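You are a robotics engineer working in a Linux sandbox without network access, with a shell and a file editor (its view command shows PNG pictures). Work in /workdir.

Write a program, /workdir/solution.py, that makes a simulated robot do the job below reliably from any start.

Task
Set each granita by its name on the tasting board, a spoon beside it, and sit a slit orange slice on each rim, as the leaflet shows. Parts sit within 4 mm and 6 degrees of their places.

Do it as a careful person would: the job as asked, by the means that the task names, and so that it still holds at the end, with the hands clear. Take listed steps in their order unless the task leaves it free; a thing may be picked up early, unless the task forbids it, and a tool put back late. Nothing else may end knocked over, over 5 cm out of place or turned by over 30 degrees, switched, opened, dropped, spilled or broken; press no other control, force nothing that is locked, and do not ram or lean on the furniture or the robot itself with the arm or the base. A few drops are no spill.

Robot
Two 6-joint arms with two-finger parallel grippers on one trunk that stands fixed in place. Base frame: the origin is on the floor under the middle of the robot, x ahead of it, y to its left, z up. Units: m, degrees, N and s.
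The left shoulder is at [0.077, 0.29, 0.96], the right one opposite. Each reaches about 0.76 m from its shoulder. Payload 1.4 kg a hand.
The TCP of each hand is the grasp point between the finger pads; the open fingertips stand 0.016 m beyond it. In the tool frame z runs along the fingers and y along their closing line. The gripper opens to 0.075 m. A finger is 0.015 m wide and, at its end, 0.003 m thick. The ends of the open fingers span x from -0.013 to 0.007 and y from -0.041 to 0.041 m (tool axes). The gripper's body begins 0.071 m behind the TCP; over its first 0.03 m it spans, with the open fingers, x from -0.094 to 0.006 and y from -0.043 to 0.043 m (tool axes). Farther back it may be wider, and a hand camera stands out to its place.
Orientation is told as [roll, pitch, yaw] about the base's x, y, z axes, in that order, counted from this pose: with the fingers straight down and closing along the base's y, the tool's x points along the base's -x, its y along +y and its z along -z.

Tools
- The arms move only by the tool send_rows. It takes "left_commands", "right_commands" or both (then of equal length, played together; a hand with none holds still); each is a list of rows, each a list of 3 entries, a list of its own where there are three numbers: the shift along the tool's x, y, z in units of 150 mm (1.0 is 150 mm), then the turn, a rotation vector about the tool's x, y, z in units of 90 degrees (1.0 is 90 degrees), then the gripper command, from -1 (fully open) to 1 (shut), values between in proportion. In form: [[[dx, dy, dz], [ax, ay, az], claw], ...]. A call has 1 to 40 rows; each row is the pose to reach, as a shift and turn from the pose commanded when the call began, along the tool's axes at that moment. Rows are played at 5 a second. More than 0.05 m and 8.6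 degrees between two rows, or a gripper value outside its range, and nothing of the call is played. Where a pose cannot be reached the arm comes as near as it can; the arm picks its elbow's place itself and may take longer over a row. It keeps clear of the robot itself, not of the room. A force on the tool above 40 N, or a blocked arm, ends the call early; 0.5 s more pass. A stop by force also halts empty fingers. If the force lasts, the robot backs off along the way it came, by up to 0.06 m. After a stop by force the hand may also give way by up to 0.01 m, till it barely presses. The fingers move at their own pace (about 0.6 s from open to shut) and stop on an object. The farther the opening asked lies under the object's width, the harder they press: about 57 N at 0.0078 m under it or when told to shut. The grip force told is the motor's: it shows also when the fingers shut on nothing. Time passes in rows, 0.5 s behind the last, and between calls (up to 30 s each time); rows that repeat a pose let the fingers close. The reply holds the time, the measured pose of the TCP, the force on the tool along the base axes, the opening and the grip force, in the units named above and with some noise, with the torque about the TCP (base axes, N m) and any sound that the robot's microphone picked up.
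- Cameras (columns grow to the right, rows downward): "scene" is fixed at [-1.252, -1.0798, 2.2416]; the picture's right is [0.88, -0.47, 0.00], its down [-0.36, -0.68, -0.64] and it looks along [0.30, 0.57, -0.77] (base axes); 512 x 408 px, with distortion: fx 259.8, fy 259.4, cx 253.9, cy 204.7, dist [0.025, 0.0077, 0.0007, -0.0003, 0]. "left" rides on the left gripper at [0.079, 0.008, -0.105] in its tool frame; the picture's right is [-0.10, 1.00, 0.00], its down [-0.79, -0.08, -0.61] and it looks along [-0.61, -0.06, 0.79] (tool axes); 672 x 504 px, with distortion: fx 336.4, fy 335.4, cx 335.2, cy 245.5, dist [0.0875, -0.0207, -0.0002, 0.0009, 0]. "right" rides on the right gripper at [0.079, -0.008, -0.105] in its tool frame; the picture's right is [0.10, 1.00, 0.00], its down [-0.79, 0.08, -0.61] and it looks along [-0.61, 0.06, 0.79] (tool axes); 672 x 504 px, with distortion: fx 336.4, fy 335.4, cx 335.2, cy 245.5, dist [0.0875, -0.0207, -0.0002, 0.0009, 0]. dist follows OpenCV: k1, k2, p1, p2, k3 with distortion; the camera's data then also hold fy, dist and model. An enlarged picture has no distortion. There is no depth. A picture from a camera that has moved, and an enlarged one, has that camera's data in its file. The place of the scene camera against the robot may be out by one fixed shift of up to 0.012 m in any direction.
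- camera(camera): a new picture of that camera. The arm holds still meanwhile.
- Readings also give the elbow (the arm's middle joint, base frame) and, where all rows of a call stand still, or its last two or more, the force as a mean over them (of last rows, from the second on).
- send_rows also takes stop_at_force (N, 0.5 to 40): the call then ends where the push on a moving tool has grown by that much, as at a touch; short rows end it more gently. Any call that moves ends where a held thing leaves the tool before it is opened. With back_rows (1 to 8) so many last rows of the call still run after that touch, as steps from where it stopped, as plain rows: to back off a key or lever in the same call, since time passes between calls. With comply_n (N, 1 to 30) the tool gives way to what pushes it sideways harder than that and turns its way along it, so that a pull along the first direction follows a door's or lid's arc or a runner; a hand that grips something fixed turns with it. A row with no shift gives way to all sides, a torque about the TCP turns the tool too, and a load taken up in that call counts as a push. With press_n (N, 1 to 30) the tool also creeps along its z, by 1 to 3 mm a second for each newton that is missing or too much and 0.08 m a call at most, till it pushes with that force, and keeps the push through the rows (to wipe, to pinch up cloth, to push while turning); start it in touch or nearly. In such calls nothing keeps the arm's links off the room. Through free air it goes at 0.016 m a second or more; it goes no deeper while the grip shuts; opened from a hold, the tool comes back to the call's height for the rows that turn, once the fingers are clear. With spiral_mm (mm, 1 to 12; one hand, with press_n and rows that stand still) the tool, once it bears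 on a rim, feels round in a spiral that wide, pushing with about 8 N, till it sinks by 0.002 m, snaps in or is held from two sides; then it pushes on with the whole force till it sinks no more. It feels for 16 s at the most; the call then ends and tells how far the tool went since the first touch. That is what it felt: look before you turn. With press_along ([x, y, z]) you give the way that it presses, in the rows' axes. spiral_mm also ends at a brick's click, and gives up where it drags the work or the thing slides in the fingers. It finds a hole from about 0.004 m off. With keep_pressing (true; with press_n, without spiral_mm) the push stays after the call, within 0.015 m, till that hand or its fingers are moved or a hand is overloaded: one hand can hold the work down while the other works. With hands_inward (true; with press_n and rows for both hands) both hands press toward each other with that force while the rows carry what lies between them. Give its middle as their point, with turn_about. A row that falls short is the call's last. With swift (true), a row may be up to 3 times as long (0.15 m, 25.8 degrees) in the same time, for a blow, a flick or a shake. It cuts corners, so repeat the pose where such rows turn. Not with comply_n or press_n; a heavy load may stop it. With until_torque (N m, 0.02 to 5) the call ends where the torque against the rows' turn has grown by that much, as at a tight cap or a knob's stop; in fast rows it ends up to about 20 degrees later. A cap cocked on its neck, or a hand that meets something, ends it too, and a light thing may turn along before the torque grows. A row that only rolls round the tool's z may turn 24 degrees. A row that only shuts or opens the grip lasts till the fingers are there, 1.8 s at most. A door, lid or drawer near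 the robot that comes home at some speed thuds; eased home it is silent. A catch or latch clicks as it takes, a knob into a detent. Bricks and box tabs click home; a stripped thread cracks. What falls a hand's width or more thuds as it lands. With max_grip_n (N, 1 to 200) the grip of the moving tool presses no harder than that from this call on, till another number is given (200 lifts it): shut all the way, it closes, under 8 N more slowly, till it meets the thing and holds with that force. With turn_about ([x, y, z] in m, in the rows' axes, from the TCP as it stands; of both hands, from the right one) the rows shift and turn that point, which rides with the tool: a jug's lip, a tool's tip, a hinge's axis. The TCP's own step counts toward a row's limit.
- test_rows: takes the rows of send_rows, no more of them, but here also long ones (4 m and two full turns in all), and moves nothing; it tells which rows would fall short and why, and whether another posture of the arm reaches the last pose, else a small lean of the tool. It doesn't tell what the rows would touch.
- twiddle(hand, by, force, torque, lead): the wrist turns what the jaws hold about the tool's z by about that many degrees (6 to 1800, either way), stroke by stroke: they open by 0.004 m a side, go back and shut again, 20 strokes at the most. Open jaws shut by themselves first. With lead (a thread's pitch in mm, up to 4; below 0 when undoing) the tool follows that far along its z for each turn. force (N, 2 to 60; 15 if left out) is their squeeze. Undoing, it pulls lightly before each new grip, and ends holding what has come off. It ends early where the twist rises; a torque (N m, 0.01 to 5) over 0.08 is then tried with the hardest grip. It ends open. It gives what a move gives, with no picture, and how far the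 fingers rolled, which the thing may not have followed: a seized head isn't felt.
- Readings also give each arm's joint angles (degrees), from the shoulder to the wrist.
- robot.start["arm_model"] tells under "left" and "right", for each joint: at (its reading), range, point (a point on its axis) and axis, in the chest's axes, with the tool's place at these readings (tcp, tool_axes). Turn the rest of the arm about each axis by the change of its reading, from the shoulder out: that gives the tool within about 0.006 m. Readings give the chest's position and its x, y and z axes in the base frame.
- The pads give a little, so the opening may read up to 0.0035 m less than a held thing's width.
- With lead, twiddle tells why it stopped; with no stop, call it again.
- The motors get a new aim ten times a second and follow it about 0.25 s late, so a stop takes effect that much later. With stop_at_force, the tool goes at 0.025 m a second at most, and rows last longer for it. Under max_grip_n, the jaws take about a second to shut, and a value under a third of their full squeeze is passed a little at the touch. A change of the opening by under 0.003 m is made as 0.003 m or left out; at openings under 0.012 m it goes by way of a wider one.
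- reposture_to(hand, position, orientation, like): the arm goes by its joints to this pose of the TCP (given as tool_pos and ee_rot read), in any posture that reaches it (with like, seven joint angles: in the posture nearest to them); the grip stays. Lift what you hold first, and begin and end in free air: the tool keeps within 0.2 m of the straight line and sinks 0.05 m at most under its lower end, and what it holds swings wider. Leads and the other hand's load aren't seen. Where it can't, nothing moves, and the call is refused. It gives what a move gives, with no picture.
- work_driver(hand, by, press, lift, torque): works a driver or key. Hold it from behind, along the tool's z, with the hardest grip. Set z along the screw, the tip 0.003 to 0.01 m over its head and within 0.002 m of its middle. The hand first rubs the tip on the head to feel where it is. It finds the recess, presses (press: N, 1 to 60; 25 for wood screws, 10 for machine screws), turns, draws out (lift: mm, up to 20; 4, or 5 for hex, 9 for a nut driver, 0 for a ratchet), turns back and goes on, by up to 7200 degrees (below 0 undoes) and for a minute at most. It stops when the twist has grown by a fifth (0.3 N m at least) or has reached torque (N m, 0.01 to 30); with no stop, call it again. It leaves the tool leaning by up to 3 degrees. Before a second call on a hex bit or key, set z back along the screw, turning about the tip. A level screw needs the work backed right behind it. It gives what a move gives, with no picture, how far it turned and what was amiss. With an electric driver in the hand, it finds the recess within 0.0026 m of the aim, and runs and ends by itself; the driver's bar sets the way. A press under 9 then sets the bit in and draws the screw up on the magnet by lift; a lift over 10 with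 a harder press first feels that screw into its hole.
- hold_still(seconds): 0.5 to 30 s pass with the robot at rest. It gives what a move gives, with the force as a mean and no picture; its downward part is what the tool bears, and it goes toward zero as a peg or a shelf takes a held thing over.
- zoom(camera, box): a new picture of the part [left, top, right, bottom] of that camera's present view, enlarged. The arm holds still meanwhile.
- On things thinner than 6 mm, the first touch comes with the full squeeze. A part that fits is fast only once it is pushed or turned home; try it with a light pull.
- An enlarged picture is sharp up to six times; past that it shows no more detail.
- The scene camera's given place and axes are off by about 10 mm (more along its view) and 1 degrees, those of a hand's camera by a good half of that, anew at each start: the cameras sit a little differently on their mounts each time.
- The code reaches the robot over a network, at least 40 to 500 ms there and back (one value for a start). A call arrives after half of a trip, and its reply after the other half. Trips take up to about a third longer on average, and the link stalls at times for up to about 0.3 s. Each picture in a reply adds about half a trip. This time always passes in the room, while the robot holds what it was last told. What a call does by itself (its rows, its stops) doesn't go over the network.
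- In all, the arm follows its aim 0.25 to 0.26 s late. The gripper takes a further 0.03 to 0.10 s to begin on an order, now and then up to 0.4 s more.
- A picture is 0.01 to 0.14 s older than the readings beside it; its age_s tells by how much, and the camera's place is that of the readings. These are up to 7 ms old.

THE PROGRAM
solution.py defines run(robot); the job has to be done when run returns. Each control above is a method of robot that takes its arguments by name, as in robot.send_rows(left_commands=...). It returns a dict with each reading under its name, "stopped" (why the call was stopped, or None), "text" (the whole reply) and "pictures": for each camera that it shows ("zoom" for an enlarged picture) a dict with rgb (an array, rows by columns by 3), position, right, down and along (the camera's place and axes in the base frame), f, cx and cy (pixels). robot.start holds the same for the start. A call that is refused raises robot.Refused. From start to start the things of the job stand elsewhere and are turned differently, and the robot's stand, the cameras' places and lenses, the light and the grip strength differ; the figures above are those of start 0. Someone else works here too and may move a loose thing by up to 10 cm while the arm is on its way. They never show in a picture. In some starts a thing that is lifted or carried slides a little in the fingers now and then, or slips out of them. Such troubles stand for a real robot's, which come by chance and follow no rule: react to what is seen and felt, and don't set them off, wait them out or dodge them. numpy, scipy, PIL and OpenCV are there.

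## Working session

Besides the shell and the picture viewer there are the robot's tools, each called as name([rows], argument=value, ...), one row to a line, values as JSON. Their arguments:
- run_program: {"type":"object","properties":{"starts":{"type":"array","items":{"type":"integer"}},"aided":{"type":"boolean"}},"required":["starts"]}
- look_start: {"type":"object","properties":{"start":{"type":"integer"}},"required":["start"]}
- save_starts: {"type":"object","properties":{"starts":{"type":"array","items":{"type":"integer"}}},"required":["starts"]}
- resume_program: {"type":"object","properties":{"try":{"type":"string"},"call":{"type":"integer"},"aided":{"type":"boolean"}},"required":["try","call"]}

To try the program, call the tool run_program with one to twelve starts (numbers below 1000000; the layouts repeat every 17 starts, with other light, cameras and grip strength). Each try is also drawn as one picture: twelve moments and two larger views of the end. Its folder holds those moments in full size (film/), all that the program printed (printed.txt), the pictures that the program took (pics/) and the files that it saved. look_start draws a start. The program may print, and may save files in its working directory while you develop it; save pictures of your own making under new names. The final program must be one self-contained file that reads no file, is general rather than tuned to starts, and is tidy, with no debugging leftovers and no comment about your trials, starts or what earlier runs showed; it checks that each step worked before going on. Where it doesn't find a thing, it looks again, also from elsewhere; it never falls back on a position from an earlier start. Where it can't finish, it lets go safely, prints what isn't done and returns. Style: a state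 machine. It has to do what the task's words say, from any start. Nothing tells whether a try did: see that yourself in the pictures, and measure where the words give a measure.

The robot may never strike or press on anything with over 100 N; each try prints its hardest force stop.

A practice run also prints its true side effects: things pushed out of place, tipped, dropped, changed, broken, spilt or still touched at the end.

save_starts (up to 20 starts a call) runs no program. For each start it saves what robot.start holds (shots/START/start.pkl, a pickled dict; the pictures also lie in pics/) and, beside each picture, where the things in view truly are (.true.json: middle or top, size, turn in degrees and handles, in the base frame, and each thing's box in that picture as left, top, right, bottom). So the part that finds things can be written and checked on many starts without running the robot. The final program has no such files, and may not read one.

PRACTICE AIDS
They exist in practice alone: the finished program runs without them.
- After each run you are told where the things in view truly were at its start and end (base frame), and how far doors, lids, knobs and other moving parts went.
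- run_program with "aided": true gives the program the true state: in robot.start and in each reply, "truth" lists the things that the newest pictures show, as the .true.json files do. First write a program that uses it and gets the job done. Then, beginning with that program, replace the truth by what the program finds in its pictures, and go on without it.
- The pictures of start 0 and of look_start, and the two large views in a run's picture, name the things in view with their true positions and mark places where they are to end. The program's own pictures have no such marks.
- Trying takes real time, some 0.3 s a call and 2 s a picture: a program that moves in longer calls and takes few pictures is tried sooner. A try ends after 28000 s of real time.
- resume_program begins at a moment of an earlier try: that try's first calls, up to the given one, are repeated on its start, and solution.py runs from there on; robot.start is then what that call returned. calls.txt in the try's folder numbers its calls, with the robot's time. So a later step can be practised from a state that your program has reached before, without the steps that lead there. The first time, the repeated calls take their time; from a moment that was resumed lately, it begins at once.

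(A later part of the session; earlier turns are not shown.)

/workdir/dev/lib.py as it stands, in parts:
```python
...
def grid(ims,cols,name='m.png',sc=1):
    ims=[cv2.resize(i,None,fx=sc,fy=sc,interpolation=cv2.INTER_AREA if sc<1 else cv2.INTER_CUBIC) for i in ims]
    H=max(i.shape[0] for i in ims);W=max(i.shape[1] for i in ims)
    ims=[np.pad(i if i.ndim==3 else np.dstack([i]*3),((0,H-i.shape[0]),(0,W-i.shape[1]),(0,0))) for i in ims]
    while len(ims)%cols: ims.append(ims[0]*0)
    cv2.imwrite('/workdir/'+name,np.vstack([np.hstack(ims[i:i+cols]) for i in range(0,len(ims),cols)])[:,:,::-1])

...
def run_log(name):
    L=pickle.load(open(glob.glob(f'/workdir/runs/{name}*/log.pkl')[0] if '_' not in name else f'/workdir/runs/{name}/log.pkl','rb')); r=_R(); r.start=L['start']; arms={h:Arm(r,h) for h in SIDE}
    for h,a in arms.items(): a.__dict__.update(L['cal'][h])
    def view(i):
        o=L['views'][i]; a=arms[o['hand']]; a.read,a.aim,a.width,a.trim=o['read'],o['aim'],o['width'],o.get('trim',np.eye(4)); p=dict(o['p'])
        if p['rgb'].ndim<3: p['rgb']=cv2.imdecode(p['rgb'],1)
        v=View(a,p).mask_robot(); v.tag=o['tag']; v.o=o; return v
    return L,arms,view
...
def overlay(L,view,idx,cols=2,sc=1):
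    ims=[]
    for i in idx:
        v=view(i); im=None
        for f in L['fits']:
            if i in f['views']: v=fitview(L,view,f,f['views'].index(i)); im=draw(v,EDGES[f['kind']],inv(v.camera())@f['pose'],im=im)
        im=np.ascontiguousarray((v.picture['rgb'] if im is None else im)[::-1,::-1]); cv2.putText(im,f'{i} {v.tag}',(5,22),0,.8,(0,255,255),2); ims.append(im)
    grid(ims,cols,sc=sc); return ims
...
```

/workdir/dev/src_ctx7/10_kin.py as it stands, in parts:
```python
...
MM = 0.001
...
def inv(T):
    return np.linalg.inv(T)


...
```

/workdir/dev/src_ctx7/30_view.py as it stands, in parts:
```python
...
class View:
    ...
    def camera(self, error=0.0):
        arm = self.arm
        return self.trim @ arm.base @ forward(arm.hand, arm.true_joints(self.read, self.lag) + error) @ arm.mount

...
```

```bash
cd /workdir && cat src/50_calib.py src/60_locate.py
```

```text
# ---------------------------------------------------------------- finding the board, and calibrating on it

OFFSETS = np.array([0.7, 0.6, 0.6, 2.8, 2, 2.8])         # degrees by which the joints' readings may be out
JITTER = np.array([0.07, 0.05, 0.05, 0.08, 0.12, 0.1])   # degrees by which they stray from any model


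def lock_board(place, view, spread):
    """Fit the board in one picture, both directly and by way of its wood-coloured silhouette."""
    rough = snap(board_outline, place, [view], spread, scatters=(1, 0.5))
    return max(snap(board_edges, place, [view], spread, scatters=(0.7, 0.2, 0.05, 0)),
               snap(board_edges, place, [view], spread, rough.x, (0.1, 0.03, 0)), key=lambda fit: fit.match)


def spot_board(views, step=0.008):
    """Rough pose of the board: the board-sized wood-coloured patch whose edges fit best, or None."""
    grid = floor_grid((-0.2, 1.1), (-1.0, 1.0), BOARD_TOP, step)
    tint, seen = 0.0, 0.0
    for view in views:
        rgb, shown = view.at(grid)
        wood = np.interp(yellowness(rgb), [0.05, 0.25, 0.38, 0.45], [0, 1, 1, 0]) * (rgb[..., 0] > 1.05 * rgb[..., 1])
        tint, seen = tint + wood * shown, seen + shown
    tint = np.where(seen > 0, tint / np.maximum(seen, 1), 0.3).astype(np.float32)
    reachable = np.all([np.linalg.norm(grid - shoulder(hand), axis=2) < 0.92 for hand in SIDE], axis=0)
    window = floor_grid((-38 * step, 38.5 * step), (-38 * step, 38.5 * step), 0, step)
    yaws, scores = range(-160, -19, 4), []
    for yaw in yaws:
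        beyond = (np.abs(carry(rz(-yaw), window)) - BOARD_CORNERS[2] * MM)[..., :2].max(axis=2)
        inside, round_it = beyond < 0, (beyond > 0.01) & (beyond < 0.045)
        scores.append(cv2.filter2D(tint, -1, inside / inside.sum() - round_it / round_it.sum()) * reachable)
    for cell in summits(np.max(scores, axis=0), 8, 0.05)[:4]:
        guess = move(grid[cell]) @ rz(yaws[np.argmax(scores, axis=0)[cell]])

        def place(x, view):
            return inv(view.camera(x[:6]) @ move(x[9:] * MM)) @ guess @ twist([x[6], x[7], 0, 0, 0, x[8]])

        fits = [lock_board(place, view, np.r_[OFFSETS, 25, 20, 4, 5, 5, 5]) for view in views]
        fits = [fit.x for fit in fits if fit.match > 0.68 and fit.seen > 0.4]
        if fits:
            x = np.median(fits, axis=0)
            return guess @ twist([x[6], x[7], 0, 0, 0, x[8]])
    return None


def fit_mount(arm, views):
    """Place the camera on the hand by the fingers' outline, which all its pictures share."""
    tones = [np.sqrt(view.rgb.mean(axis=2) + 5) for view in views]
    common = View(arm, views[0].picture)
    common.slope = np.median([np.dstack([cv2.Sobel(t, -1, 1, 0), cv2.Sobel(t, -1, 0, 1)]) / 8 for t in tones], axis=0)
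    told = arm.told_mounts[0]
    fit = snap(open_fingers, lambda x, view: inv(told @ twist(x)), [common], [5, 5, 8, 0.6, 0.6, 0.6],
               scatters=(1.3, 0.7, 0.2, 0), tries=40)
    arm.mount = told @ twist(fit.x)
    for view in views:
        view.mask_robot()
    return fit


def calibrate(arms, views, board):
    """Estimate both arms' reading errors and the board's pose, taking in one picture after another."""
    own = np.r_[OFFSETS, 0.6, 0.6, 0.6, 0.5, 0.5, 0.2, 0.1, 0.05, 0.5, 3, 2, 2, 0.3, 0.3, 0.25, 0.15, 0.05]
    spread = np.r_[own, own, 25, 25, 4]
    x, mounts = np.zeros(len(spread)), {arm: arm.mount for arm in arms}

    def apply(x, arm):
        e = x[arms.index(arm) * len(own):]
        arm.offset, arm.gain, arm.droop = e[:6], e[6:12], e[14]
        arm.wind_up = WIND_UP + [e[12], 0, 0, 0, e[13], 0]
        arm.base = move(shoulder(arm.hand)) @ twist([*e[15:20], 0]) @ move(-shoulder(arm.hand))
        arm.mount = twist([0, 0, 0, *e[20:23]]) @ mounts[arm]
        return board @ twist([x[-3], x[-2], 0, 0, 0, x[-1]])

    def place(change, view):
        moved = apply(x + change[6:], view.arm)
        return inv(view.camera(change[:6])) @ moved

    matched = []
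    for _ in range(2):
        covariance = np.diag(spread ** 2)
        trusted, matched = matched, []
        for view in trusted + [view for view in views if view not in trusted]:
            root = linalg.block_diag(np.diag(JITTER), np.linalg.cholesky(covariance))
            if view in trusted:
                fit = snap(board_edges, place, [view], root, scatters=(0.03, 0))
            else:
                fit = lock_board(place, view, root)
            if fit.match > 0.68 and fit.seen > 0.25:
                x, covariance = x + fit.x[6:], fit.covariance[6:, 6:]
                matched.append(view)
    return [apply(x, arm) for arm in arms][0], matched


# ---------------------------------------------------------------- finding things

MIDDLE = {"spoon": 0.005, "glass": 0.06, "slice": 0.0, "rail": 0.015, "rest": 0.01, "board": 0.0}   # height of a thing's middle
# How far a thing may be from where it is expected, in its own axes (mm, degrees).
AT_REST = {"spoon": [4, 4, 3, 4, 4, 3], "glass": [4, 4, 2.5, 2.5, 2.5, 0.01], "slice": [3, 3, 4, 8, 8, 3],
           "rail": [4, 4, 1, 0.3, 0.3, 3], "rest": [4, 4, 1, 0.3, 0.3, 3]}
FLAVOURS = {"passion fruit": (175, 153, 74), "raspberry": (135, 46, 60), "mint": (95, 135, 87), "coffee": (76, 54, 41)}


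class Thing:
    def __init__(self, kind, pose, flavour=None):
        self.kind, self.pose, self.flavour = kind, pose, flavour

    def middle(self, pose=None):
        return carry(self.pose if pose is None else pose, MIDDLE[self.kind] * UP)


def locate(shape, guess, views, spread, wobble=0.15, **search):
    """Refine a thing's pose from several pictures; spread is in its own axes, in mm and degrees."""
    eyes = {view: (k, inv(view.camera())) for k, view in enumerate(views)}

    def place(x, view):
        k, eye = eyes[view]
        return twist([0, 0, 0, x[6 + 2 * k], x[7 + 2 * k], 0]) @ eye @ guess @ twist(x)

    fit = snap(shape, place, views, np.r_[spread, np.full(2 * len(views), wobble if views[1:] else 1e-3)], **search)
    return guess @ twist(fit.x), fit


def locate_at_rest(thing, views, wobble=0.15):
    """Fit a thing that nothing holds. A slice that is nearly upright hangs plumb."""
    guess, spread = thing.pose, np.array(AT_REST[thing.kind], float)
    if thing.kind == "slice" and guess[2, 1] > 0.96:
        guess, spread[3] = guess @ rx(np.degrees(np.arctan2(guess[2, 2], guess[2, 1]))), 0.1
    return locate(EDGES[thing.kind], guess, views, spread, wobble)


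def witnesses(views, point, count=4):
    """The nearest views that show a point and most of what is round it, from well above."""
    near = point + circle(25, 0, 8)[:, 0]
    lines = {view: view.camera()[:3, 3] - point for view in views if view.at(near)[1].mean() > 0.7}
    ranked = sorted(lines, key=lambda view: np.linalg.norm(lines[view]))
    return [view for view in ranked if np.linalg.norm(lines[view]) < 0.62 and unit(lines[view])[2] > 0.35][:count]


def grain(rgb):
    """The direction of a picture's edges as doubled angles, in vectors that are longer the clearer the edge is."""
    dx, dy = (cv2.Sobel(np.sqrt(rgb + 5), -1, *axes) / 8 for axes in ((1, 0), (0, 1)))
    field = np.dstack([np.sum(dy * dy - dx * dx, axis=2), np.sum(-2 * dx * dy, axis=2)])
    return cv2.GaussianBlur(field / (np.sum(dx * dx + dy * dy, axis=2, keepdims=True) + 0.05), (0, 0), 0.8)


def pattern(lines):
    """The grain that strokes would give, weighted so that no one direction outvotes the others."""
    angle = np.radians(bearing(lines[:, 1] - lines[:, 0]))
    weight = np.sum(np.cos(angle - angle[:, None]) ** 12, axis=1) ** -0.8
    return np.c_[np.cos(2 * angle), np.sin(2 * angle)] * (weight / weight.sum())[:, None]


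def evidence(kind, pose, views):
    """How well the pictures' grain follows a thing's outline, where 0 is chance and 1 is perfect."""
    total = 0.0
    for view in views:
        T = inv(view.camera()) @ pose
        rays = carry(T, np.vstack([lines for _, lines in EDGES[kind](inv(T)[:3, 3])]))
        uv = lens(view.picture, rays)
        total += np.sum((sample(view.grain, uv[:, 0]) * pattern(uv))[view.shows(rays[:, 0])])
    return total / (len(views) + 0.3)


def warmth(rgb):
    """0 for the grey of steel or china, up to 1 for the colour of wood."""
    return np.float32(np.interp(orangeness(rgb), [0.06, 0.28], [0, 1]))


def sightings(view, search):
    """(score, pose) wherever the edges in a picture run along an outline that stands at some level."""
    x, y = view.camera()[:2, 3:] + [-0.45, 0.45]
    grid = floor_grid(x, y, search.level + search.outline[..., 2].mean(), search.step)
    cells = np.argwhere(view.at(grid[::10, ::10])[1]) * 10
    if len(cells) < 20:
        return []
    grid = grid[cells[:, 0].min():cells[:, 0].max() + 10, cells[:, 1].min():cells[:, 1].max() + 10]
    rgb, shown = view.at(grid)
    field, warm, scores = grain(rgb) * shown[..., None], cv2.blur(warmth(rgb), (9, 9)), []
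    for yaw in search.yaws:
        turned = carry(rz(yaw), search.outline)
        spots = np.round(turned[:, 0, 1::-1] / search.step).astype(int)
        size = np.abs(spots).max(axis=0)
        kernel = np.zeros((*(2 * size + 1), 2), np.float32)
        np.add.at(kernel, tuple((spots + size).T), pattern(turned))
        scores.append(sum(cv2.filter2D(field[..., k], -1, kernel[..., k], borderType=cv2.BORDER_CONSTANT) for k in (0, 1)))
        for spot in search.grey:
            scores[-1] -= 0.25 * np.roll(warm, -(carry(rz(yaw), spot)[1::-1] / search.step).astype(int), (0, 1))
    best, which = np.max(scores, axis=0), np.argmax(scores, axis=0)
    return [(best[cell], shift(*grid[cell][:2], search.level) @ rz(search.yaws[which[cell]]))
            for cell in summits(best, 8, 0.2)[:10]]


def flavour_at(pose, views):
    """The flavour whose colour a glass's heap has, or None."""
    heap = carry(pose, np.vstack([circle(r, z, 12)[:, 0] for r, z in ((5, 98), (9, 94), (12, 88))]))
    seen = np.vstack([rgb[shown] for rgb, shown in (view.at(heap) for view in views)] + [[(1, 1, 1)]])
    ratios = np.log((np.median(seen, axis=0) + 2) / np.add(list(FLAVOURS.values()), 2))
    unlike = np.linalg.norm(np.c_[np.diff(ratios), ratios.mean(axis=1)] / [0.07, 0.11, 0.3], axis=1)
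    return list(FLAVOURS)[unlike.argmin()] if unlike.min() < 6 else None


# Spread tells how far off a sighting may be, in mm and degrees; grey lists spots that have no colour.
Search = collections.namedtuple("Search", "outline level yaws step spread grey")
SEARCH = {
    "spoon": Search(spoon_edges(UP)[0][1], TABLE + 0.009, range(0, 360, 4), 0.0015, [4, 4, 7, 4, 6, 3], [(0.04, 0, 0.003)]),
    "glass": Search(circle(RIM_RADIUS, RIM_HEIGHT - 1, 100), TABLE + 0.005, [0], 0.0015, [5, 5, 8, 2, 2, 0.01], []),
    "rail": Search(rectangle(75, 22, 4), TABLE, range(0, 180, 3), 0.002, [3, 3, 1.5, 0.3, 0.3, 2], [(0, 0, 0.004)]),
    "rest": Search(rectangle(85, 53, 6), TABLE, range(0, 180, 3), 0.004, [4, 4, 1.5, 0.3, 0.3, 2], [(0, 0, 0.005)]),
}


def discover(kind, views, solids, centre, radius):
    """(evidence, thing) for the things of a kind that are seen in a circle, outside the solids; the surest first."""
    search, found, tried = SEARCH[kind], [], []
    for score, guess in sorted((s for view in views for s in sightings(view, search)), key=lambda s: -s[0]):
        middle = Thing(kind, guess).middle()
        if (len(tried) > 28 or np.linalg.norm(middle - centre) > radius or distance(middle, solids) < -8
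                or any(np.abs(gap(guess, T)).max() < 4.5 for T in tried)):
            continue
        tried.append(guess)
        near = witnesses(views, middle)
        for turn in (0, 180) if kind == "rest" else (0,):
            pose, fit = locate(EDGES[kind], guess @ rz(turn), near, search.spread, 0.25)
            if fit.seen > 0.4 and np.abs(fit.x[:6] / search.spread).max() < 5:
                warm = sum(warmth(view.at(carry(pose, spot))[0]) for view in near for spot in search.grey) / len(near)
                found.append(((evidence(kind, pose, near) + fit.match) / 2 - 0.25 * warm,
                              Thing(kind, pose, flavour_at(pose, near) if kind == "glass" else None)))
    return distinct(found, 0.015)


def distinct(found, apart):
    kept = []
    for match, thing in sorted(found, key=lambda find: -find[0]):
        if all(np.linalg.norm(thing.middle() - other.middle()) > apart for _, other in kept):
            kept.append((match, thing))
    return kept


def peel_likeness(rgb):
    """How far small patches stand out in orange from what is round them, up to 1."""
    redness = (rgb[..., 0] - rgb[..., 1]) / (rgb[..., 0] + rgb[..., 1] + 12)
    tint = np.float32(np.maximum(orangeness(rgb) + redness, 0.12))
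    tint -= cv2.morphologyEx(cv2.blur(tint, (5, 5)), cv2.MORPH_OPEN, np.ones((41, 41)))
    return np.float32(np.interp(tint, [0.08, 0.4], [0, 1]) * np.interp(yellowness(rgb), [0, 0.08], [0, 1]))


def disc_scores(poses, views):
    """How much more orange some slice-sized discs are within than round about, up to 1."""
    within = carry(poses, np.vstack([circle(14, 0, 16)[:, 0], circle(8, 0, 8)[:, 0]]))
    ring = carry(poses, circle(SLICE_RADIUS, 0, 16)[:, 0])
    scores = np.zeros(len(poses))
    for view in views:
        sight = view.camera()[:3, 3] - poses[:, None, :3, 3]
        outward = unit(np.cross(np.roll(ring, -1, axis=1) - np.roll(ring, 1, axis=1), sight))
        outward *= np.sign(np.sum(poses[:, None, :3, 2] * sight, axis=2, keepdims=True))
        scores += view.at(within, view.peel)[0].mean(axis=1) - view.at(ring + 0.004 * outward, view.peel)[0].mean(axis=1)
    return scores / max(1, len(views))


def orient_slice(centre, views):
    """The likeliest pose of a slice near a point."""
    tilt, yaw = combinations((20, 45, 70, 90), range(0, 360, 10))
    turns = np.concatenate([np.eye(4)[None], rz(yaw) @ rx(tilt)])
    poses = (move(centre + np.transpose(combinations(*[(-3 * MM, 0, 3 * MM)] * 3)))[:, None] @ turns).reshape(-1, 4, 4)
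    pose = poses[np.argmax(disc_scores(poses, views))]
    if abs(pose[2, 2]) > 0.5:
        turned = pose @ rz(np.arange(0, 360, 6))
        slit = carry(turned, strokes([(0, -5, 0), (0, -14, 0)], 1)[:, 0])
        pose = turned[np.argmin(sum(view.at(slit, view.peel)[0].mean(axis=1) for view in views))]
    return pose


def weigh_slice(guess, views):
    pose, fit = locate_at_rest(Thing("slice", guess), views, 0.25)
    return min(fit.match, disc_scores(pose[None], views)[0] + 0.2), Thing("slice", pose)


def slices_on(support, views):
    """(match, thing) for the slices that hang on a rail's blade or a glass's rim."""
    near = witnesses(views, support.middle())
    poses = support.pose @ (on_rail(np.arange(-70, 71)) if support.kind == "rail" else rz(np.arange(-180, 180, 1.5)) @ ON_RIM)
    return distinct([weigh_slice(poses[cell], near) for cell in summits(disc_scores(poses, near), 8, 0.2)], 0.012)


def discover_slices(views, solids, step=0.004):
    """(match, thing) for the slices, found where the orange patches of several pictures meet in space."""
    levels = TABLE + np.array([2, 10, 19, 31, 45, 80, 97]) * MM
    grid = np.array([floor_grid((-0.1, 0.95), (-0.85, 0.85), level, step) for level in levels])
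    orange, seen = 0.0, 0.0
    for view in views:
        value, shown = view.at(grid, cv2.dilate(view.peel, np.ones((5, 5))))
        orange, seen = orange + value * shown, seen + shown
    score = orange / (seen + 0.7)
    score[score > 0.1] *= distance(grid[score > 0.1], solids) > -3
    found = []
    for cell in summits(ndimage.gaussian_filter(score, (0, 0.8, 0.8)), 4, 0.3)[:24]:
        near = witnesses(views, grid[cell])
        if near[1:]:
            found.append(weigh_slice(orient_slice(grid[cell], near), near))
    return distinct(found, 0.012)


def read_names(board, views):
    """The flavour printed before each recess, told by the lettering's size, or None if it is unclear.

    PASSION FRUIT takes two lines; the others are as wide as they are long.
    """
    sizes = []
    for k in range(4):
        plate = board @ recess_pose(k) @ shift(0, -0.061, HOLLOW * MM)
        grid = carry(plate, floor_grid((-0.039, 0.039), (-0.02, 0.02), 0, 0.0005))
        tones = [rgb.sum(axis=2) for rgb, shown in (view.at(grid) for view in witnesses(views, plate[:3, 3], 9)) if shown.all()]
        if len(tones) < 2:
            return None
        tone = np.median([tone / (ndimage.grey_closing(tone, 15) + 1) for tone in tones], axis=0)
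        rows, columns = np.nonzero(tone < (1 + np.percentile(tone, 3)) / 2)
        sizes.append([np.ptp(np.percentile(spots, (3, 97))) for spots in (rows, columns)])
    heights, widths = np.transpose(sizes)
    order = np.argsort(np.where(heights == heights.max(), np.inf, widths))
    if heights.max() < 1.25 * np.sort(heights)[-2] or np.diff(widths[order[:3]]).min() < 4:
        return None
    return [sorted(FLAVOURS, key=len)[rank] for rank in np.argsort(order)]
```

```bash
cd /workdir && cat dev/log.py; cat sv.py; cat lg.sh st.sh; cat dev/lib.py; cat dev/ed.py
```

```text
import pickle,sys,time
np.set_printoptions(precision=1,suppress=True,linewidth=170)
LOG=dict(views=[],moves=[],truth={},calls=0,fits=[]); OUT=open('log.txt','w')
def say(*a): print(*a,file=OUT,flush=True)
CAL='offset gain droop wind_up base mount'.split()
def patch(owner,name):
    def deco(f):
        old=owner[name] if isinstance(owner,dict) else getattr(owner,name)
        new=functools.wraps(old)(lambda *a,**k:f(old,*a,**k))
        owner.__setitem__(name,new) if isinstance(owner,dict) else setattr(owner,name,new)
    return deco
@patch(View,'__init__')
def _(old,s,arm,p):
    old(s,arm,p); s.n=len(LOG['views']); LOG['views'].append(dict(hand=arm.hand,p=dict(p,rgb=cv2.imencode('.png',p['rgb'])[1].ravel()),read=arm.read.copy(),aim=arm.aim.copy(),width=arm.width,trim=arm.trim.copy(),tag=LOG.get('tag'),truth=dict(LOG['truth']),call=LOG['calls']))
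@patch(Arm,'follow')
def _(old,s,path,learn=0.,urge=0.):
    b=s.joints(); r=old(s,path,learn,urge); LOG['moves'].append(dict(tag=LOG.get('tag'),hand=s.hand,before=b,goal=np.array(path[-1]),n=len(path),after=s.joints(),aim=s.aim.copy(),read=s.read.copy(),sag=s.sag.copy(),friction=s.friction.copy(),way=s.way.copy(),weight=s.weight,learn=learn,call=LOG['calls'])); return r
@patch(Arm,'settle')
def _(old,s,goal,*a,**k):
    P=k.get('point',np.eye(4)); A=k.get('axes',np.eye(4))[:3,:3]; n=LOG['calls']; e=gap(goal,s.tool()@P); r=old(s,goal,*a,**k); f=gap(goal,s.tool()@P)
    say('      ~',sys._getframe(3).f_code.co_name,e[:3]@A,'>',f[:3]@A,f[3:],LOG['calls']-n); return r
@patch(Arm,'grip')
def _(old,s,*a): old(s,*a); say('   grip w%.1f f%.1f'%(s.width/MM,s.squeeze))
NAME=dict(spoon='tasting spoon',glass='granita',slice='slit',rail='garnish rail',rest='spoon rest')
def truth(n): return [t for t in LOG['truth'].values() if n in t['name']]
def rel(kind,P):
    B=JOB.board.pose; L=inv(B)@P; c=carry(L,[0,0,dict(spoon=.004,glass=.053,rail=.017,rest=.007).get(kind,0)])/MM
    s='%s yaw%.1f tilt%.1f'%(c,bearing(L[:3,0]),np.degrees(np.arccos(L[2,2])))+(' roll%.1f'%np.degrees(np.arcsin(L[2,0])))*(kind=='slice')
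    if truth('tasting board') and kind in NAME:
        b=truth('tasting board')[0]; I=inv(move(b['centre'][:2]+[.768])@rz(b['yaw']))
        for t in sorted(truth(NAME[kind]),key=lambda t:np.linalg.norm(carry(I,t['centre'])/MM-c))[:1]: s+=' | true %s y%d t%d'%(carry(I,t['centre'])/MM,wrap(t['yaw']-b['yaw']+180*(kind=='spoon')),t['tilt'])
    return s
@patch(globals(),'locate')
def _(old,shape,guess,views,spread,*a,**k):
    P,f=old(shape,guess,views,spread,*a,**k); who=sys._getframe(2).f_code.co_name
    if who in('locate_at_rest','anchor'): who=sys._getframe(3).f_code.co_name
    if who not in('discover','weigh_slice') and spread[0] not in(5,7.5):
        kind=([n for n in EDGES if EDGES[n] is shape]+['slice'])[0]; LOG['fits'].append(dict(who=who,kind=kind,guess=guess,pose=P,views=[v.n for v in views],spread=spread,match=f.match,free=[np.packbits(v.free) for v in views]))
        say('  ',who,kind,[v.n for v in views],'m%.2f s%.2f'%(f.match,f.seen),f.x[:6],rel(kind,P) if kind!='board' else '')
    return P,f
@patch(Cell,'admit')
def _(old,s,finds):
    for sc,t in finds[:finds and s.lacks(finds[0][1].kind) and COUNT[finds[0][1].kind]+2 or 0]: say('    find',t.kind,t.flavour or '','%.2f'%sc,rel(t.kind,t.pose))
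    old(s,finds)
@patch(Cell,'post_watch')
def _(old,s,point,axis,el):
    r=old(s,point,axis,el); a=s.arm.partner; d=(a.tool()@a.mount)[:3,3]-point; say('   WATCH',r,a.hand,'off%.0f el%.0f d%.2f'%(np.degrees(np.arccos(abs(unit(d)@axis))),np.degrees(np.arcsin(unit(d)[2])),np.linalg.norm(d))); return r
for _n in 'survey take_stock choose pick lift transfer put push turn check review recover finish'.split():
    @patch(Job,_n)
    def _(old,s,n=_n):
        LOG['tag']=n+' '+(s.thing.kind if s.thing else ''); t=time.process_time()
        say(f"[{LOG['calls']}]",LOG['tag'],*([s.names.get(s.place,'berth'),s.arm.hand] if n=='pick' else []))
        try: return old(s)
        except Exception as e: say('!!!',repr(e)); raise
        finally:
            if n=='check': say('   ==>',s.names.get(s.place,'berth'),'DONE' if s.place in s.done else 'not done')
            if n=='take_stock': say('    known',dict(collections.Counter(t.kind for t in s.things)),'cpu%.0f'%(time.process_time()-t))
CAP=[1500,70]; T0=time.time()
class Capped(BaseException): pass
class Spy:
    def __init__(s,r): s.r=r; s.start=r.start; s.Refused=r.Refused; s.note(r.start)
    def note(s,r):
        LOG['last']=r; new=r.get('truth') or []
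        for t in new:
            one=not any(n in t['name'] for n in('tasting spoon','slice'))
            for k in [k for k,o in LOG['truth'].items() if o['name']==t['name'] and (one or np.linalg.norm(np.subtract(o['centre'],t['centre']))<.012)]:
                if one and not(JOB.held and JOB.held.flavour and JOB.held.flavour in t['name']) and np.linalg.norm(np.subtract(LOG['truth'][k]['centre'],t['centre'])[:2])>.003: say('   MOVED',t['name'],np.subtract(t['centre'],LOG['truth'][k]['centre'])/MM)
                del LOG['truth'][k]
        for t in new: LOG['truth'][(t['name'],*t['centre'])]=t
        for l in r.get('text','').split('\n'):
            if 'sound' in l.lower(): say('   SOUND',l[:150])
        return r
    def __getattr__(s,n):
        def f(**k):
            LOG['calls']+=1
            if LOG['calls']>CAP[0] or time.time()-T0>CAP[1]*60: raise Capped()
            return s.note(getattr(s.r,n)(**k))
        return f
def run(robot):
    global JOB
    robot=Spy(robot); JOB=c=Job(robot)
    try: c.run()
    except Capped: print('CAPPED',LOG['tag'],len(c.done))
    finally: pickle.dump(dict(views=LOG['views'],moves=LOG['moves'],fits=LOG['fits'],start=robot.start,board=c.board and c.board.pose,cal={a.hand:{k:getattr(a,k) for k in CAL} for a in c.arms}),open('log.pkl','wb'))
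exec(open('/workdir/dev/lib.py').read())
L,arms,view=run_log(sys.argv[1])
if len(sys.argv)==2: print([(i,o['tag']) for i,o in enumerate(L['views']) if o['tag']!='cal'])
else: overlay(L,view,list(map(int,sys.argv[4:])),int(sys.argv[2]),float(sys.argv[3]))
#!/bin/sh
# lg.sh RUN from to [all] : log lines between two call numbers
awk -v a=$2 -v b=$3 '/^\[[0-9]+\]/{n=substr($1,2)+0} n>=a&&n<=b' runs/$1/log.txt | if [ -z "$4" ]; then grep -v "~\|find"; else grep -v find; fi | sed 's/  */ /g; s/\[ /[/g; s/ \]/]/g; s/\. / /g; s/\.\]/]/g' | cut -c1-150
#!/bin/sh
# st.sh RUN : state sequence
grep -E "^\[|!!!|==>|MOVED|SOUND" runs/$1/log.txt | sed 's/\] /]/; s/ slice/ sl/g; s/ spoon/ sp/g; s/ glass/ gl/g; s/passion fruit/P/; s/raspberry/R/; s/mint/M/; s/coffee/C/; s/==> .* not done/-/; s/==> .* DONE/+/; s/Setback//; s/; the commanded.*//; s/pick s. the/pick/; s/pick gl the/pick/; s/ left$/ L/; s/ right$/ Rt/' | grep -v "\]lift\|transfer\|choose\|\]put\|\]check\|\]recover" | tr '\n' ' ' | sed 's/  */ /g; s/the //g'; echo
import os;os.environ["OPENBLAS_NUM_THREADS"]="1"
import glob,pickle,json,sys,time
for _f in sorted(glob.glob('/workdir/src/*.py')): exec(compile(open(_f).read(),_f,'exec'))
np.set_printoptions(precision=2,suppress=True,linewidth=170)
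STARTS=[1,2,3,5,6,7,9,10,11,12,14,15]
def data(st): return pickle.load(open(f'/workdir/runs/008_start{st}/log.pkl','rb'))
def grid(ims,cols,name='m.png',sc=1):
    ims=[cv2.resize(i,None,fx=sc,fy=sc,interpolation=cv2.INTER_AREA if sc<1 else cv2.INTER_CUBIC) for i in ims]
    H=max(i.shape[0] for i in ims);W=max(i.shape[1] for i in ims)
    ims=[np.pad(i if i.ndim==3 else np.dstack([i]*3),((0,H-i.shape[0]),(0,W-i.shape[1]),(0,0))) for i in ims]
    while len(ims)%cols: ims.append(ims[0]*0)
    cv2.imwrite('/workdir/'+name,np.vstack([np.hstack(ims[i:i+cols]) for i in range(0,len(ims),cols)])[:,:,::-1])

class _R: pass
def load(st):
    out,truth,log,start=data(st); r=_R(); r.start=start; arms={h:Arm(r,h) for h in SIDE}; V=[]
    for o in out:
        a=arms[o['hand']]; a.read,a.aim,a.width=o['read'],o['aim'],o['width']; v=View(a,o['p']); v.tag=o['tag']; v.hand=a.hand; V.append(v)
    return arms,V,lambda n:[t for t in truth if n in t['name']]
def draw(v,shape,T,col=(0,255,0),im=None):
    im=v.picture['rgb'].copy() if im is None else im
    for k,L in shape(inv(T)[:3,3]):
        r=carry(T,L[:,0])
        for p,ok in zip(lens(v.picture,r),v.shows(r)): cv2.circle(im,tuple((p*16).astype(int).tolist()),14,col if ok else (0,0,255),-1,cv2.LINE_AA,4)
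    return im

def loadc(st):
    arms,V,get=load(st); cal,B=pickle.load(open(f'/workdir/dev/c{st}.pkl','rb'))
    for h,a in arms.items(): a.__dict__.update(cal[h])
    for v in V: v.mask_robot()
    t=get('board')[0]; W=B@inv(move(t['centre'][:2]+[.768])@rz(t['yaw']))
    return arms,V,get,B,W
def run_log(name):
    L=pickle.load(open(glob.glob(f'/workdir/runs/{name}*/log.pkl')[0] if '_' not in name else f'/workdir/runs/{name}/log.pkl','rb')); r=_R(); r.start=L['start']; arms={h:Arm(r,h) for h in SIDE}
    for h,a in arms.items(): a.__dict__.update(L['cal'][h])
    def view(i):
        o=L['views'][i]; a=arms[o['hand']]; a.read,a.aim,a.width,a.trim=o['read'],o['aim'],o['width'],o.get('trim',np.eye(4)); p=dict(o['p'])
        if p['rgb'].ndim<3: p['rgb']=cv2.imdecode(p['rgb'],1)
        v=View(a,p).mask_robot(); v.tag=o['tag']; v.o=o; return v
    return L,arms,view
def show(view,idx,cols=3,sc=.66):
    ims=[]
    for i in idx:
        v=view(i); im=np.ascontiguousarray(v.picture['rgb'][::-1,::-1]); cv2.putText(im,f'{i} {v.tag}',(5,22),0,.8,(0,255,255),2); ims.append(im)
    grid(ims,cols,sc=sc)
def tw(L,v):
    tb=[t for t in v.o['truth'].values() if 'tasting board' in t['name']][0]
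    return L['board']@inv(move(tb['centre'][:2]+[.768])@rz(tb['yaw']))
def fitview(L,view,f,k=0):
    v=view(f['views'][k]); v.free=np.unpackbits(f['free'][k])[:v.free.size].reshape(v.free.shape); return v
def overlay(L,view,idx,cols=2,sc=1):
    ims=[]
    for i in idx:
        v=view(i); im=None
        for f in L['fits']:
            if i in f['views']: v=fitview(L,view,f,f['views'].index(i)); im=draw(v,EDGES[f['kind']],inv(v.camera())@f['pose'],im=im)
        im=np.ascontiguousarray((v.picture['rgb'] if im is None else im)[::-1,::-1]); cv2.putText(im,f'{i} {v.tag}',(5,22),0,.8,(0,255,255),2); ims.append(im)
    grid(ims,cols,sc=sc); return ims
def tr(L,o,name,near):
    T=o['truth'].values(); b=[t for t in T if 'tasting board' in t['name']][0]; I=L['board']@inv(move(b['centre'][:2]+[.768])@rz(b['yaw']))
    return min([I@move(t['centre'])@rz(t['yaw']) for t in T if name in t['name']],key=lambda p:np.linalg.norm(p[:3,3]-near))
def sub(f,a,b):
    s=open(f).read(); assert s.count(a)==1,(f,a,s.count(a)); open(f,'w').write(s.replace(a,b))
def between(f,a,b,new):
    s=open(f).read(); i=s.index(a); j=s.index(b,i) if b else len(s); open(f,'w').write(s[:i]+new+s[j:])
```

```bash
cd /workdir && for s in 63 64 66; do echo == $s; grep -n -B7 "not seen at the fingers" runs/018_start$s/log.txt | grep -v "~" | sed 's/  */ /g' | cut -c1-170; done
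```

```text
== 63
415- reach_for glass [202] m0.60 s0.66 [-0.6 -1. -0.8 0.1 0.2 0. ] [-198.4 16.9 48.2] yaw0.0 tilt0.2 | true [-197. 17. 49.] y13 t0
418- WATCH True right off32 el28 d0.36
420- watch glass [203] m0.68 s0.79 [-0.4 -0.9 1.6 0.4 -0.1 0. ] [-198.5 16.8 50.6] yaw-0.0 tilt0.4 | true [-198. 17. 50.] y13 t0
421- watch slice [203] m0.20 s0.46 [ 0. -0. 0.7 -0.1 -1.1 0. ] [-234.2 12.8 79. ] yaw5.9 tilt89.9 roll0.0 | true [-234. 13. 79.] y20 t90
422:!!! Setback('a slice is not seen at the fingers')
== 64
308- reach_for glass [160] m0.61 s0.39 [-1.5 -1.4 -0.5 -0.1 0. 0. ] [-83.5 16.6 48.5] yaw0.0 tilt0.1 | true [-83.7 16.5 49. ] y-164 t0
311- WATCH True right off39 el36 d0.36
313- watch glass [161] m0.61 s0.84 [-3.9 -0.6 0.3 0.4 -0.6 -0. ] [-86.4 17. 49.3] yaw-0.0 tilt0.7 | true [-83.7 15.5 50. ] y-165 t2
314- watch slice [161] m0.32 s0.62 [-0.2 0.1 1. -1.5 -6.3 -0. ] [-118.4 12.5 79.1] yaw0.7 tilt88.5 roll0.0 | true [-121.8 12.1 79. ] y7 t91
315:!!! Setback('a slice is not seen at the fingers')
--
378- reach_for glass [180] m0.58 s0.64 [ 0.1 -1.1 0.6 -0. 0.3 -0. ] [-197.6 16.9 49.6] yaw-0.0 tilt0.3 | true [-196.7 16.4 49. ] y118 t0
381- WATCH True right off32 el29 d0.36
383- watch glass [181] m0.66 s0.74 [-1.6 -0.6 0.5 0. 0. -0. ] [-199.6 17.4 49.5] yaw-0.0 tilt0.0 | true [-197.8 15.5 50. ] y116 t0
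384- watch slice [181] m0.33 s0.48 [-0. -0. 1.8 -2.3 -2.4 -0. ] [-234.1 11.8 79. ] yaw4.6 tilt87.7 roll0.0 | true [-233.8 11.1 79. ] y3 t90
385:!!! Setback('a slice is not seen at the fingers')
--
407- watch slice [187] m0.41 s0.60 [ 0.2 -0.1 -0.2 -1.9 -6.4 -0.1] [-234.3 15. 78.9] yaw-11.8 tilt82.6 roll1.2 | true [-234.8 16.1 79. ] y4 t90
409- watch glass [188] m0.73 s0.86 [-0.7 -0. -0.1 -0. 0. -0. ] [-198.7 18. 48.9] yaw-0.0 tilt0.0 | true [-197.8 15.5 49. ] y116 t0
410- watch slice [188] m0.43 s0.25 [-0.2 0.1 0.3 -0.9 -0.2 -0. ] [-234.6 14.7 79. ] yaw-12.0 tilt81.7 roll1.2 | true [-234.7 20.1 79. ] y-32 t87
412- watch glass [189] m0.74 s0.86 [ 0.2 -0.1 -0. -0. 0. 0. ] [-197.8 17.9 49. ] yaw0.0 tilt0.0 | true [-197.8 15.5 49. ] y116 t0
413- watch slice [189] m0.00 s0.00 [0. 0. 0. 0. 0. 0.] [-234.6 14.7 79. ] yaw-12.0 tilt81.7 roll1.2 | true [-233.7 22.1 79. ] y-12 t89
414:!!! Setback('a slice is not seen at the fingers')
--
452- WATCH True right off32 el29 d0.36
454- watch glass [210] m0.68 s0.78 [-3.3 -0.1 1.2 0.6 -0.6 -0. ] [-201.8 17.3 50.2] yaw-0.0 tilt0.9 | true [-199.8 15.5 50. ] y144 t1
455- watch slice [210] m0.28 s0.44 [-0.1 0. 0.5 2.1 1.6 -0. ] [-234.3 13. 79. ] yaw8.6 tilt92.1 roll0.0 | true [-236.8 11.1 79. ] y9 t91
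456- MOVED passion fruit granita [ 3. -1. -2.]
457:!!! Setback('a slice is not seen at the fingers')
== 66
487- reach_for glass [266] m0.66 s0.48 [ 1.5 1.3 -0.1 -0.3 0. -0. ] [-196.5 19.6 48.9] yaw-0.0 tilt0.3 | true [-197.3 16.6 49. ] y69 t0
490- WATCH True right off25 el21 d0.36
492- watch glass [267] m0.65 s0.69 [-3.2 -0.9 1.5 0.1 0.1 -0. ] [-201.1 17. 50.5] yaw-0.0 tilt0.1 | true [-197.3 15.6 50. ] y66 t0
493- watch slice [267] m0.30 s0.65 [-0.5 0.4 0.2 -4. -6.6 -0.2] [-234.8 13.3 79.4] yaw0.4 tilt86.0 roll0.1 | true [-233.3 12.9 79. ] y-1 t90
494:!!! Setback('a slice is not seen at the fingers')
--
504- reach_for glass [270] m0.61 s0.62 [-0.2 1.3 0.4 0.2 0.2 0. ] [-198. 19.1 49.4] yaw0.0 tilt0.3 | true [-199.3 16.5 49. ] y71 t0
507- WATCH True right off31 el28 d0.36
509- watch glass [271] m0.63 s0.79 [-3.1 -2. 1.2 0.1 -0. -0. ] [-201.1 15.9 50.2] yaw-0.0 tilt0.1 | true [-198.3 14.5 50. ] y67 t0
510- watch slice [271] m0.32 s0.56 [-0. 0. -0.2 -1.5 -5.5 -0. ] [-234.4 13.8 79. ] yaw1.4 tilt88.5 roll0.0 | true [-234.2 11.9 79. ] y31 t90
511:!!! Setback('a slice is not seen at the fingers')
--
646- reach_for glass [323] m0.45 s0.50 [ 1.3 -0.2 1.2 -0.1 0. -0. ] [-80.7 17.8 50.2] yaw-0.0 tilt0.1 | true [-83.3 17.5 49. ] y-64 t0
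649- WATCH True right off43 el43 d0.36
651- watch glass [324] m0.62 s0.91 [-2.3 -0.6 0.2 0. 0.2 -0. ] [-84.2 17.4 49.2] yaw-0.0 tilt0.2 | true [-82.3 16.6 49. ] y-70 t0
652- watch slice [324] m0.34 s1.00 [ 0.2 -0.1 0. -2.5 -7.4 -0.2] [-118.1 13.6 78.9] yaw-0.4 tilt87.5 roll-0.0 | true [-118.2 9.9 80. ] y-64 t80
653:!!! Setback('a slice is not seen at the fingers')
--
666- WATCH True right off43 el43 d0.36
668- watch glass [328] m0.63 s0.90 [-3.1 -0.7 0.9 0. 0.1 -0. ] [-85. 17.3 49.9] yaw-0.0 tilt0.1 | true [-83.3 15.5 49. ] y-70 t0
669- watch slice [328] m0.40 s0.79 [ 0.1 -0.1 1.2 -2.9 -5.3 -0. ] [-118. 12.4 78.9] yaw1.7 tilt87.1 roll0.1 | true [-119.2 10.9 79. ] y13 t91
671- watch glass [329] m0.65 s0.90 [-0.4 0.3 -0. 0.1 0. -0. ] [-82.3 18.2 49. ] yaw-0.0 tilt0.1 | true [-83.3 15.5 49. ] y-70 t0
672- watch slice [329] m0.30 s0.96 [ 0.2 -0.1 -3.2 -0.8 -3.2 -0. ] [-118. 15.6 78.7] yaw-1.5 tilt86.4 roll0.3 | true [-119.2 10.9 80. ] y-69 t75
673:!!! Setback('a slice is not seen at the fingers')
--
695- reach_for glass [346] m0.58 s0.47 [-0.9 0.1 0.3 -0.2 0.1 -0. ] [-82.8 18.2 49.3] yaw-0.0 tilt0.2 | true [-83.3 15.5 49. ] y-70 t0
698- WATCH True right off28 el28 d0.36
700- watch glass [347] m0.74 s0.64 [-2. -1.4 0.6 -0. -0.2 -0. ] [-84.2 16.6 49.6] yaw-0.0 tilt0.2 | true [-83.3 15.5 50. ] y-70 t0
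701- watch slice [347] m0.34 s1.00 [-0. -0. -1.1 2.2 -6.9 0. ] [-118.5 14.7 79. ] yaw0.0 tilt92.2 roll-0.1 | true [-119.2 11.9 79. ] y16 t90
702:!!! Setback('a slice is not seen at the fingers')
```

```bash
cd /workdir && cat > dev/t1.py <<'E'
exec(open('/workdir/dev/lib.py').read())
ims=[]
for st,idx in ((63,[203]),(64,[161,181,187,188,210]),(66,[267,324,329])):
    L,arms,view=run_log(f'018_start{st}'); ims+=overlay(L,view,idx)
grid(ims,3,sc=.85)
E
python3 dev/t1.py
```

```text
(no output)
```

View /workdir/m.png

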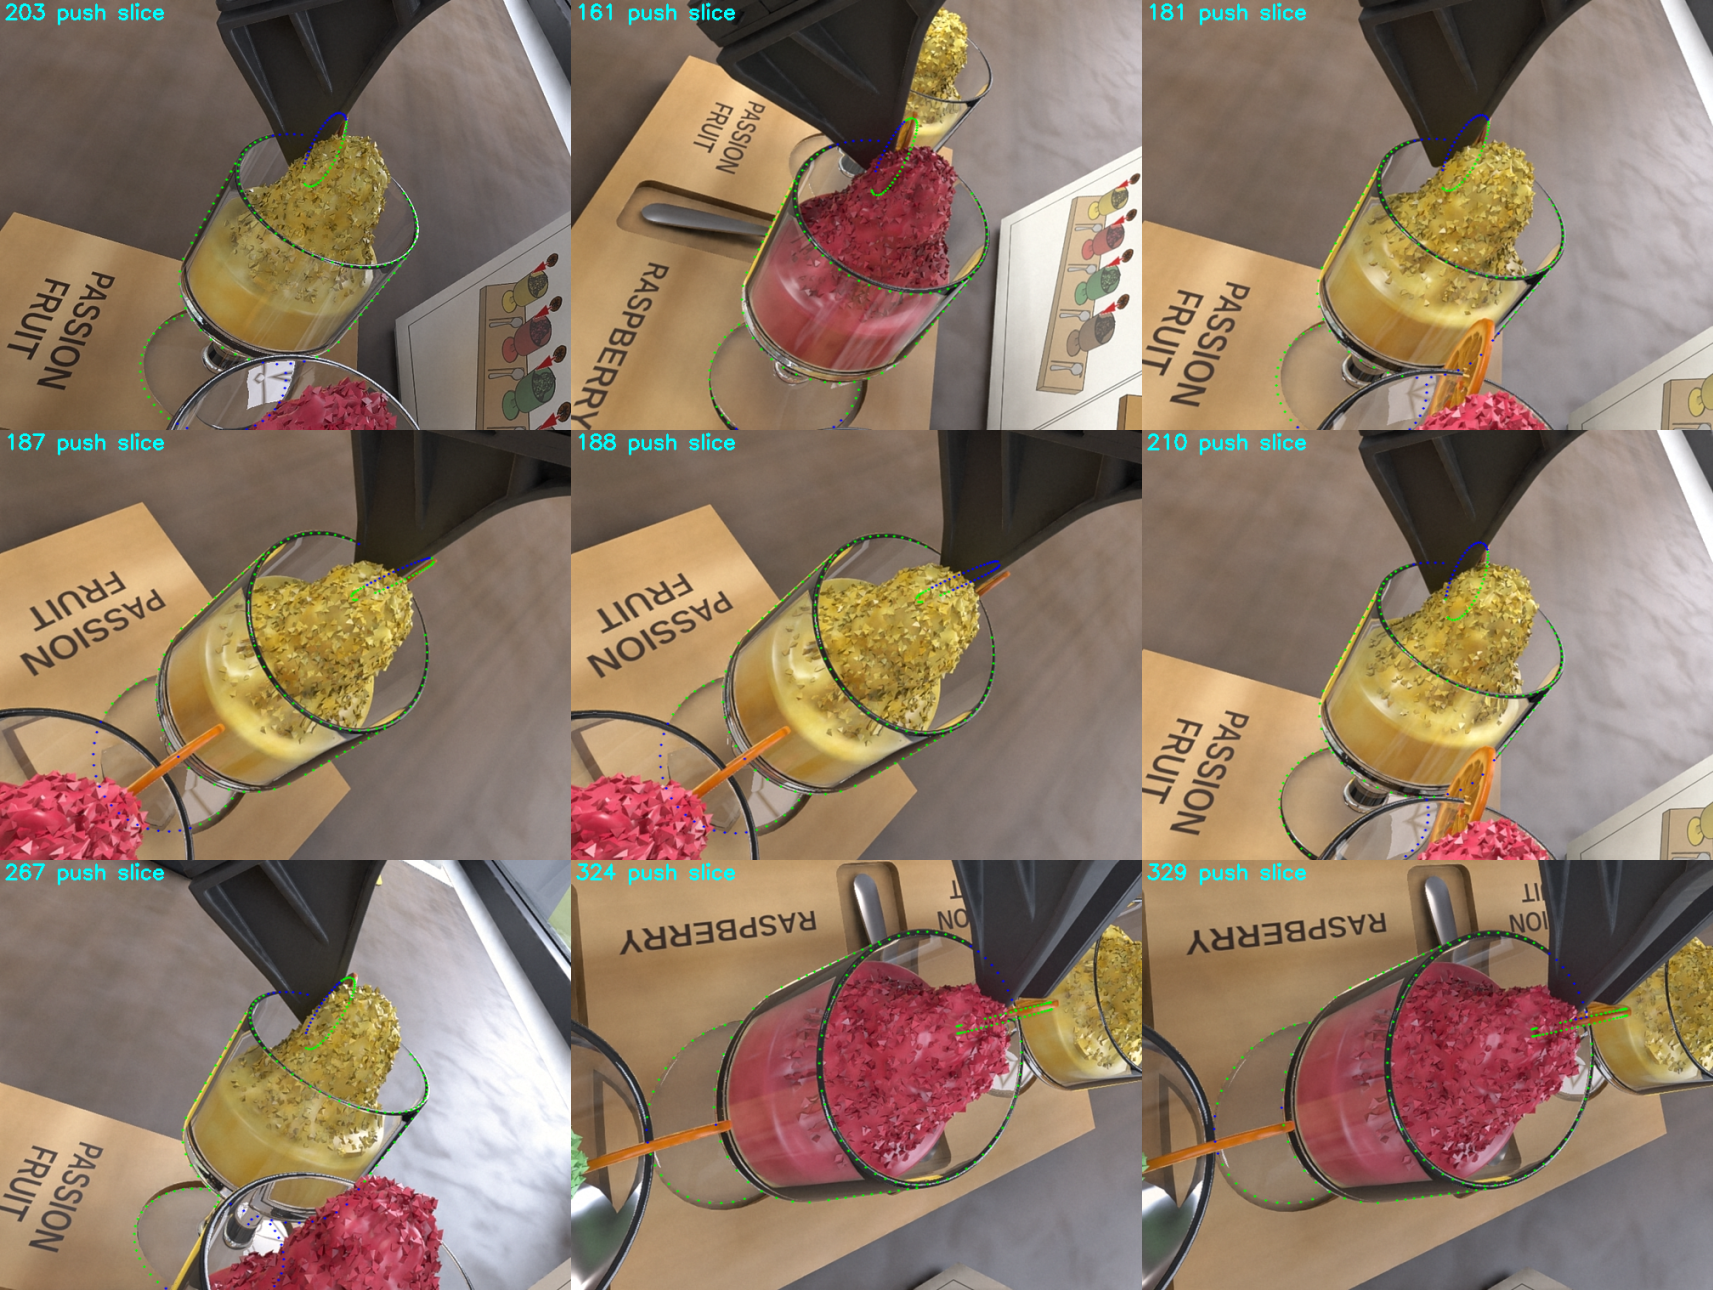

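```bash
cd /workdir && cat > dev/t1.py <<'E'
exec(open('/workdir/dev/lib.py').read())
ims=[]
for st,idx in ((63,[202]),(64,[160,180]),(66,[266,323,346])):
    L,arms,view=run_log(f'018_start{st}'); ims+=overlay(L,view,idx)
    for i in idx:
        v=view(i); T=v.camera()@inv(v.arm.mount); B=L['board']; print(st,i,'tool z in board',(inv(B)@T)[:3,2],'cam-tcp',((inv(B)@v.camera())[:3,3]-(inv(B)@T)[:3,3])/MM)
grid(ims,3,sc=.7)
E
python3 dev/t1.py
```

```text
63 202 tool z in board [-0.38  0.6  -0.7 ] cam-tcp [  63.55 -120.97   19.78]
64 160 tool z in board [-0.42  0.76 -0.5 ] cam-tcp [  55.01 -109.52  -14.48]
64 180 tool z in board [-0.38  0.6  -0.7 ] cam-tcp [  61.52 -105.58   17.25]
66 266 tool z in board [-0.57  0.65 -0.5 ] cam-tcp [  79.81 -102.96  -15.45]
66 323 tool z in board [-0.6   0.75 -0.26] cam-tcp [ 70.47 -99.36 -48.69]
66 346 tool z in board [-0.28  0.82 -0.5 ] cam-tcp [  35.02 -125.5   -15.22]
```

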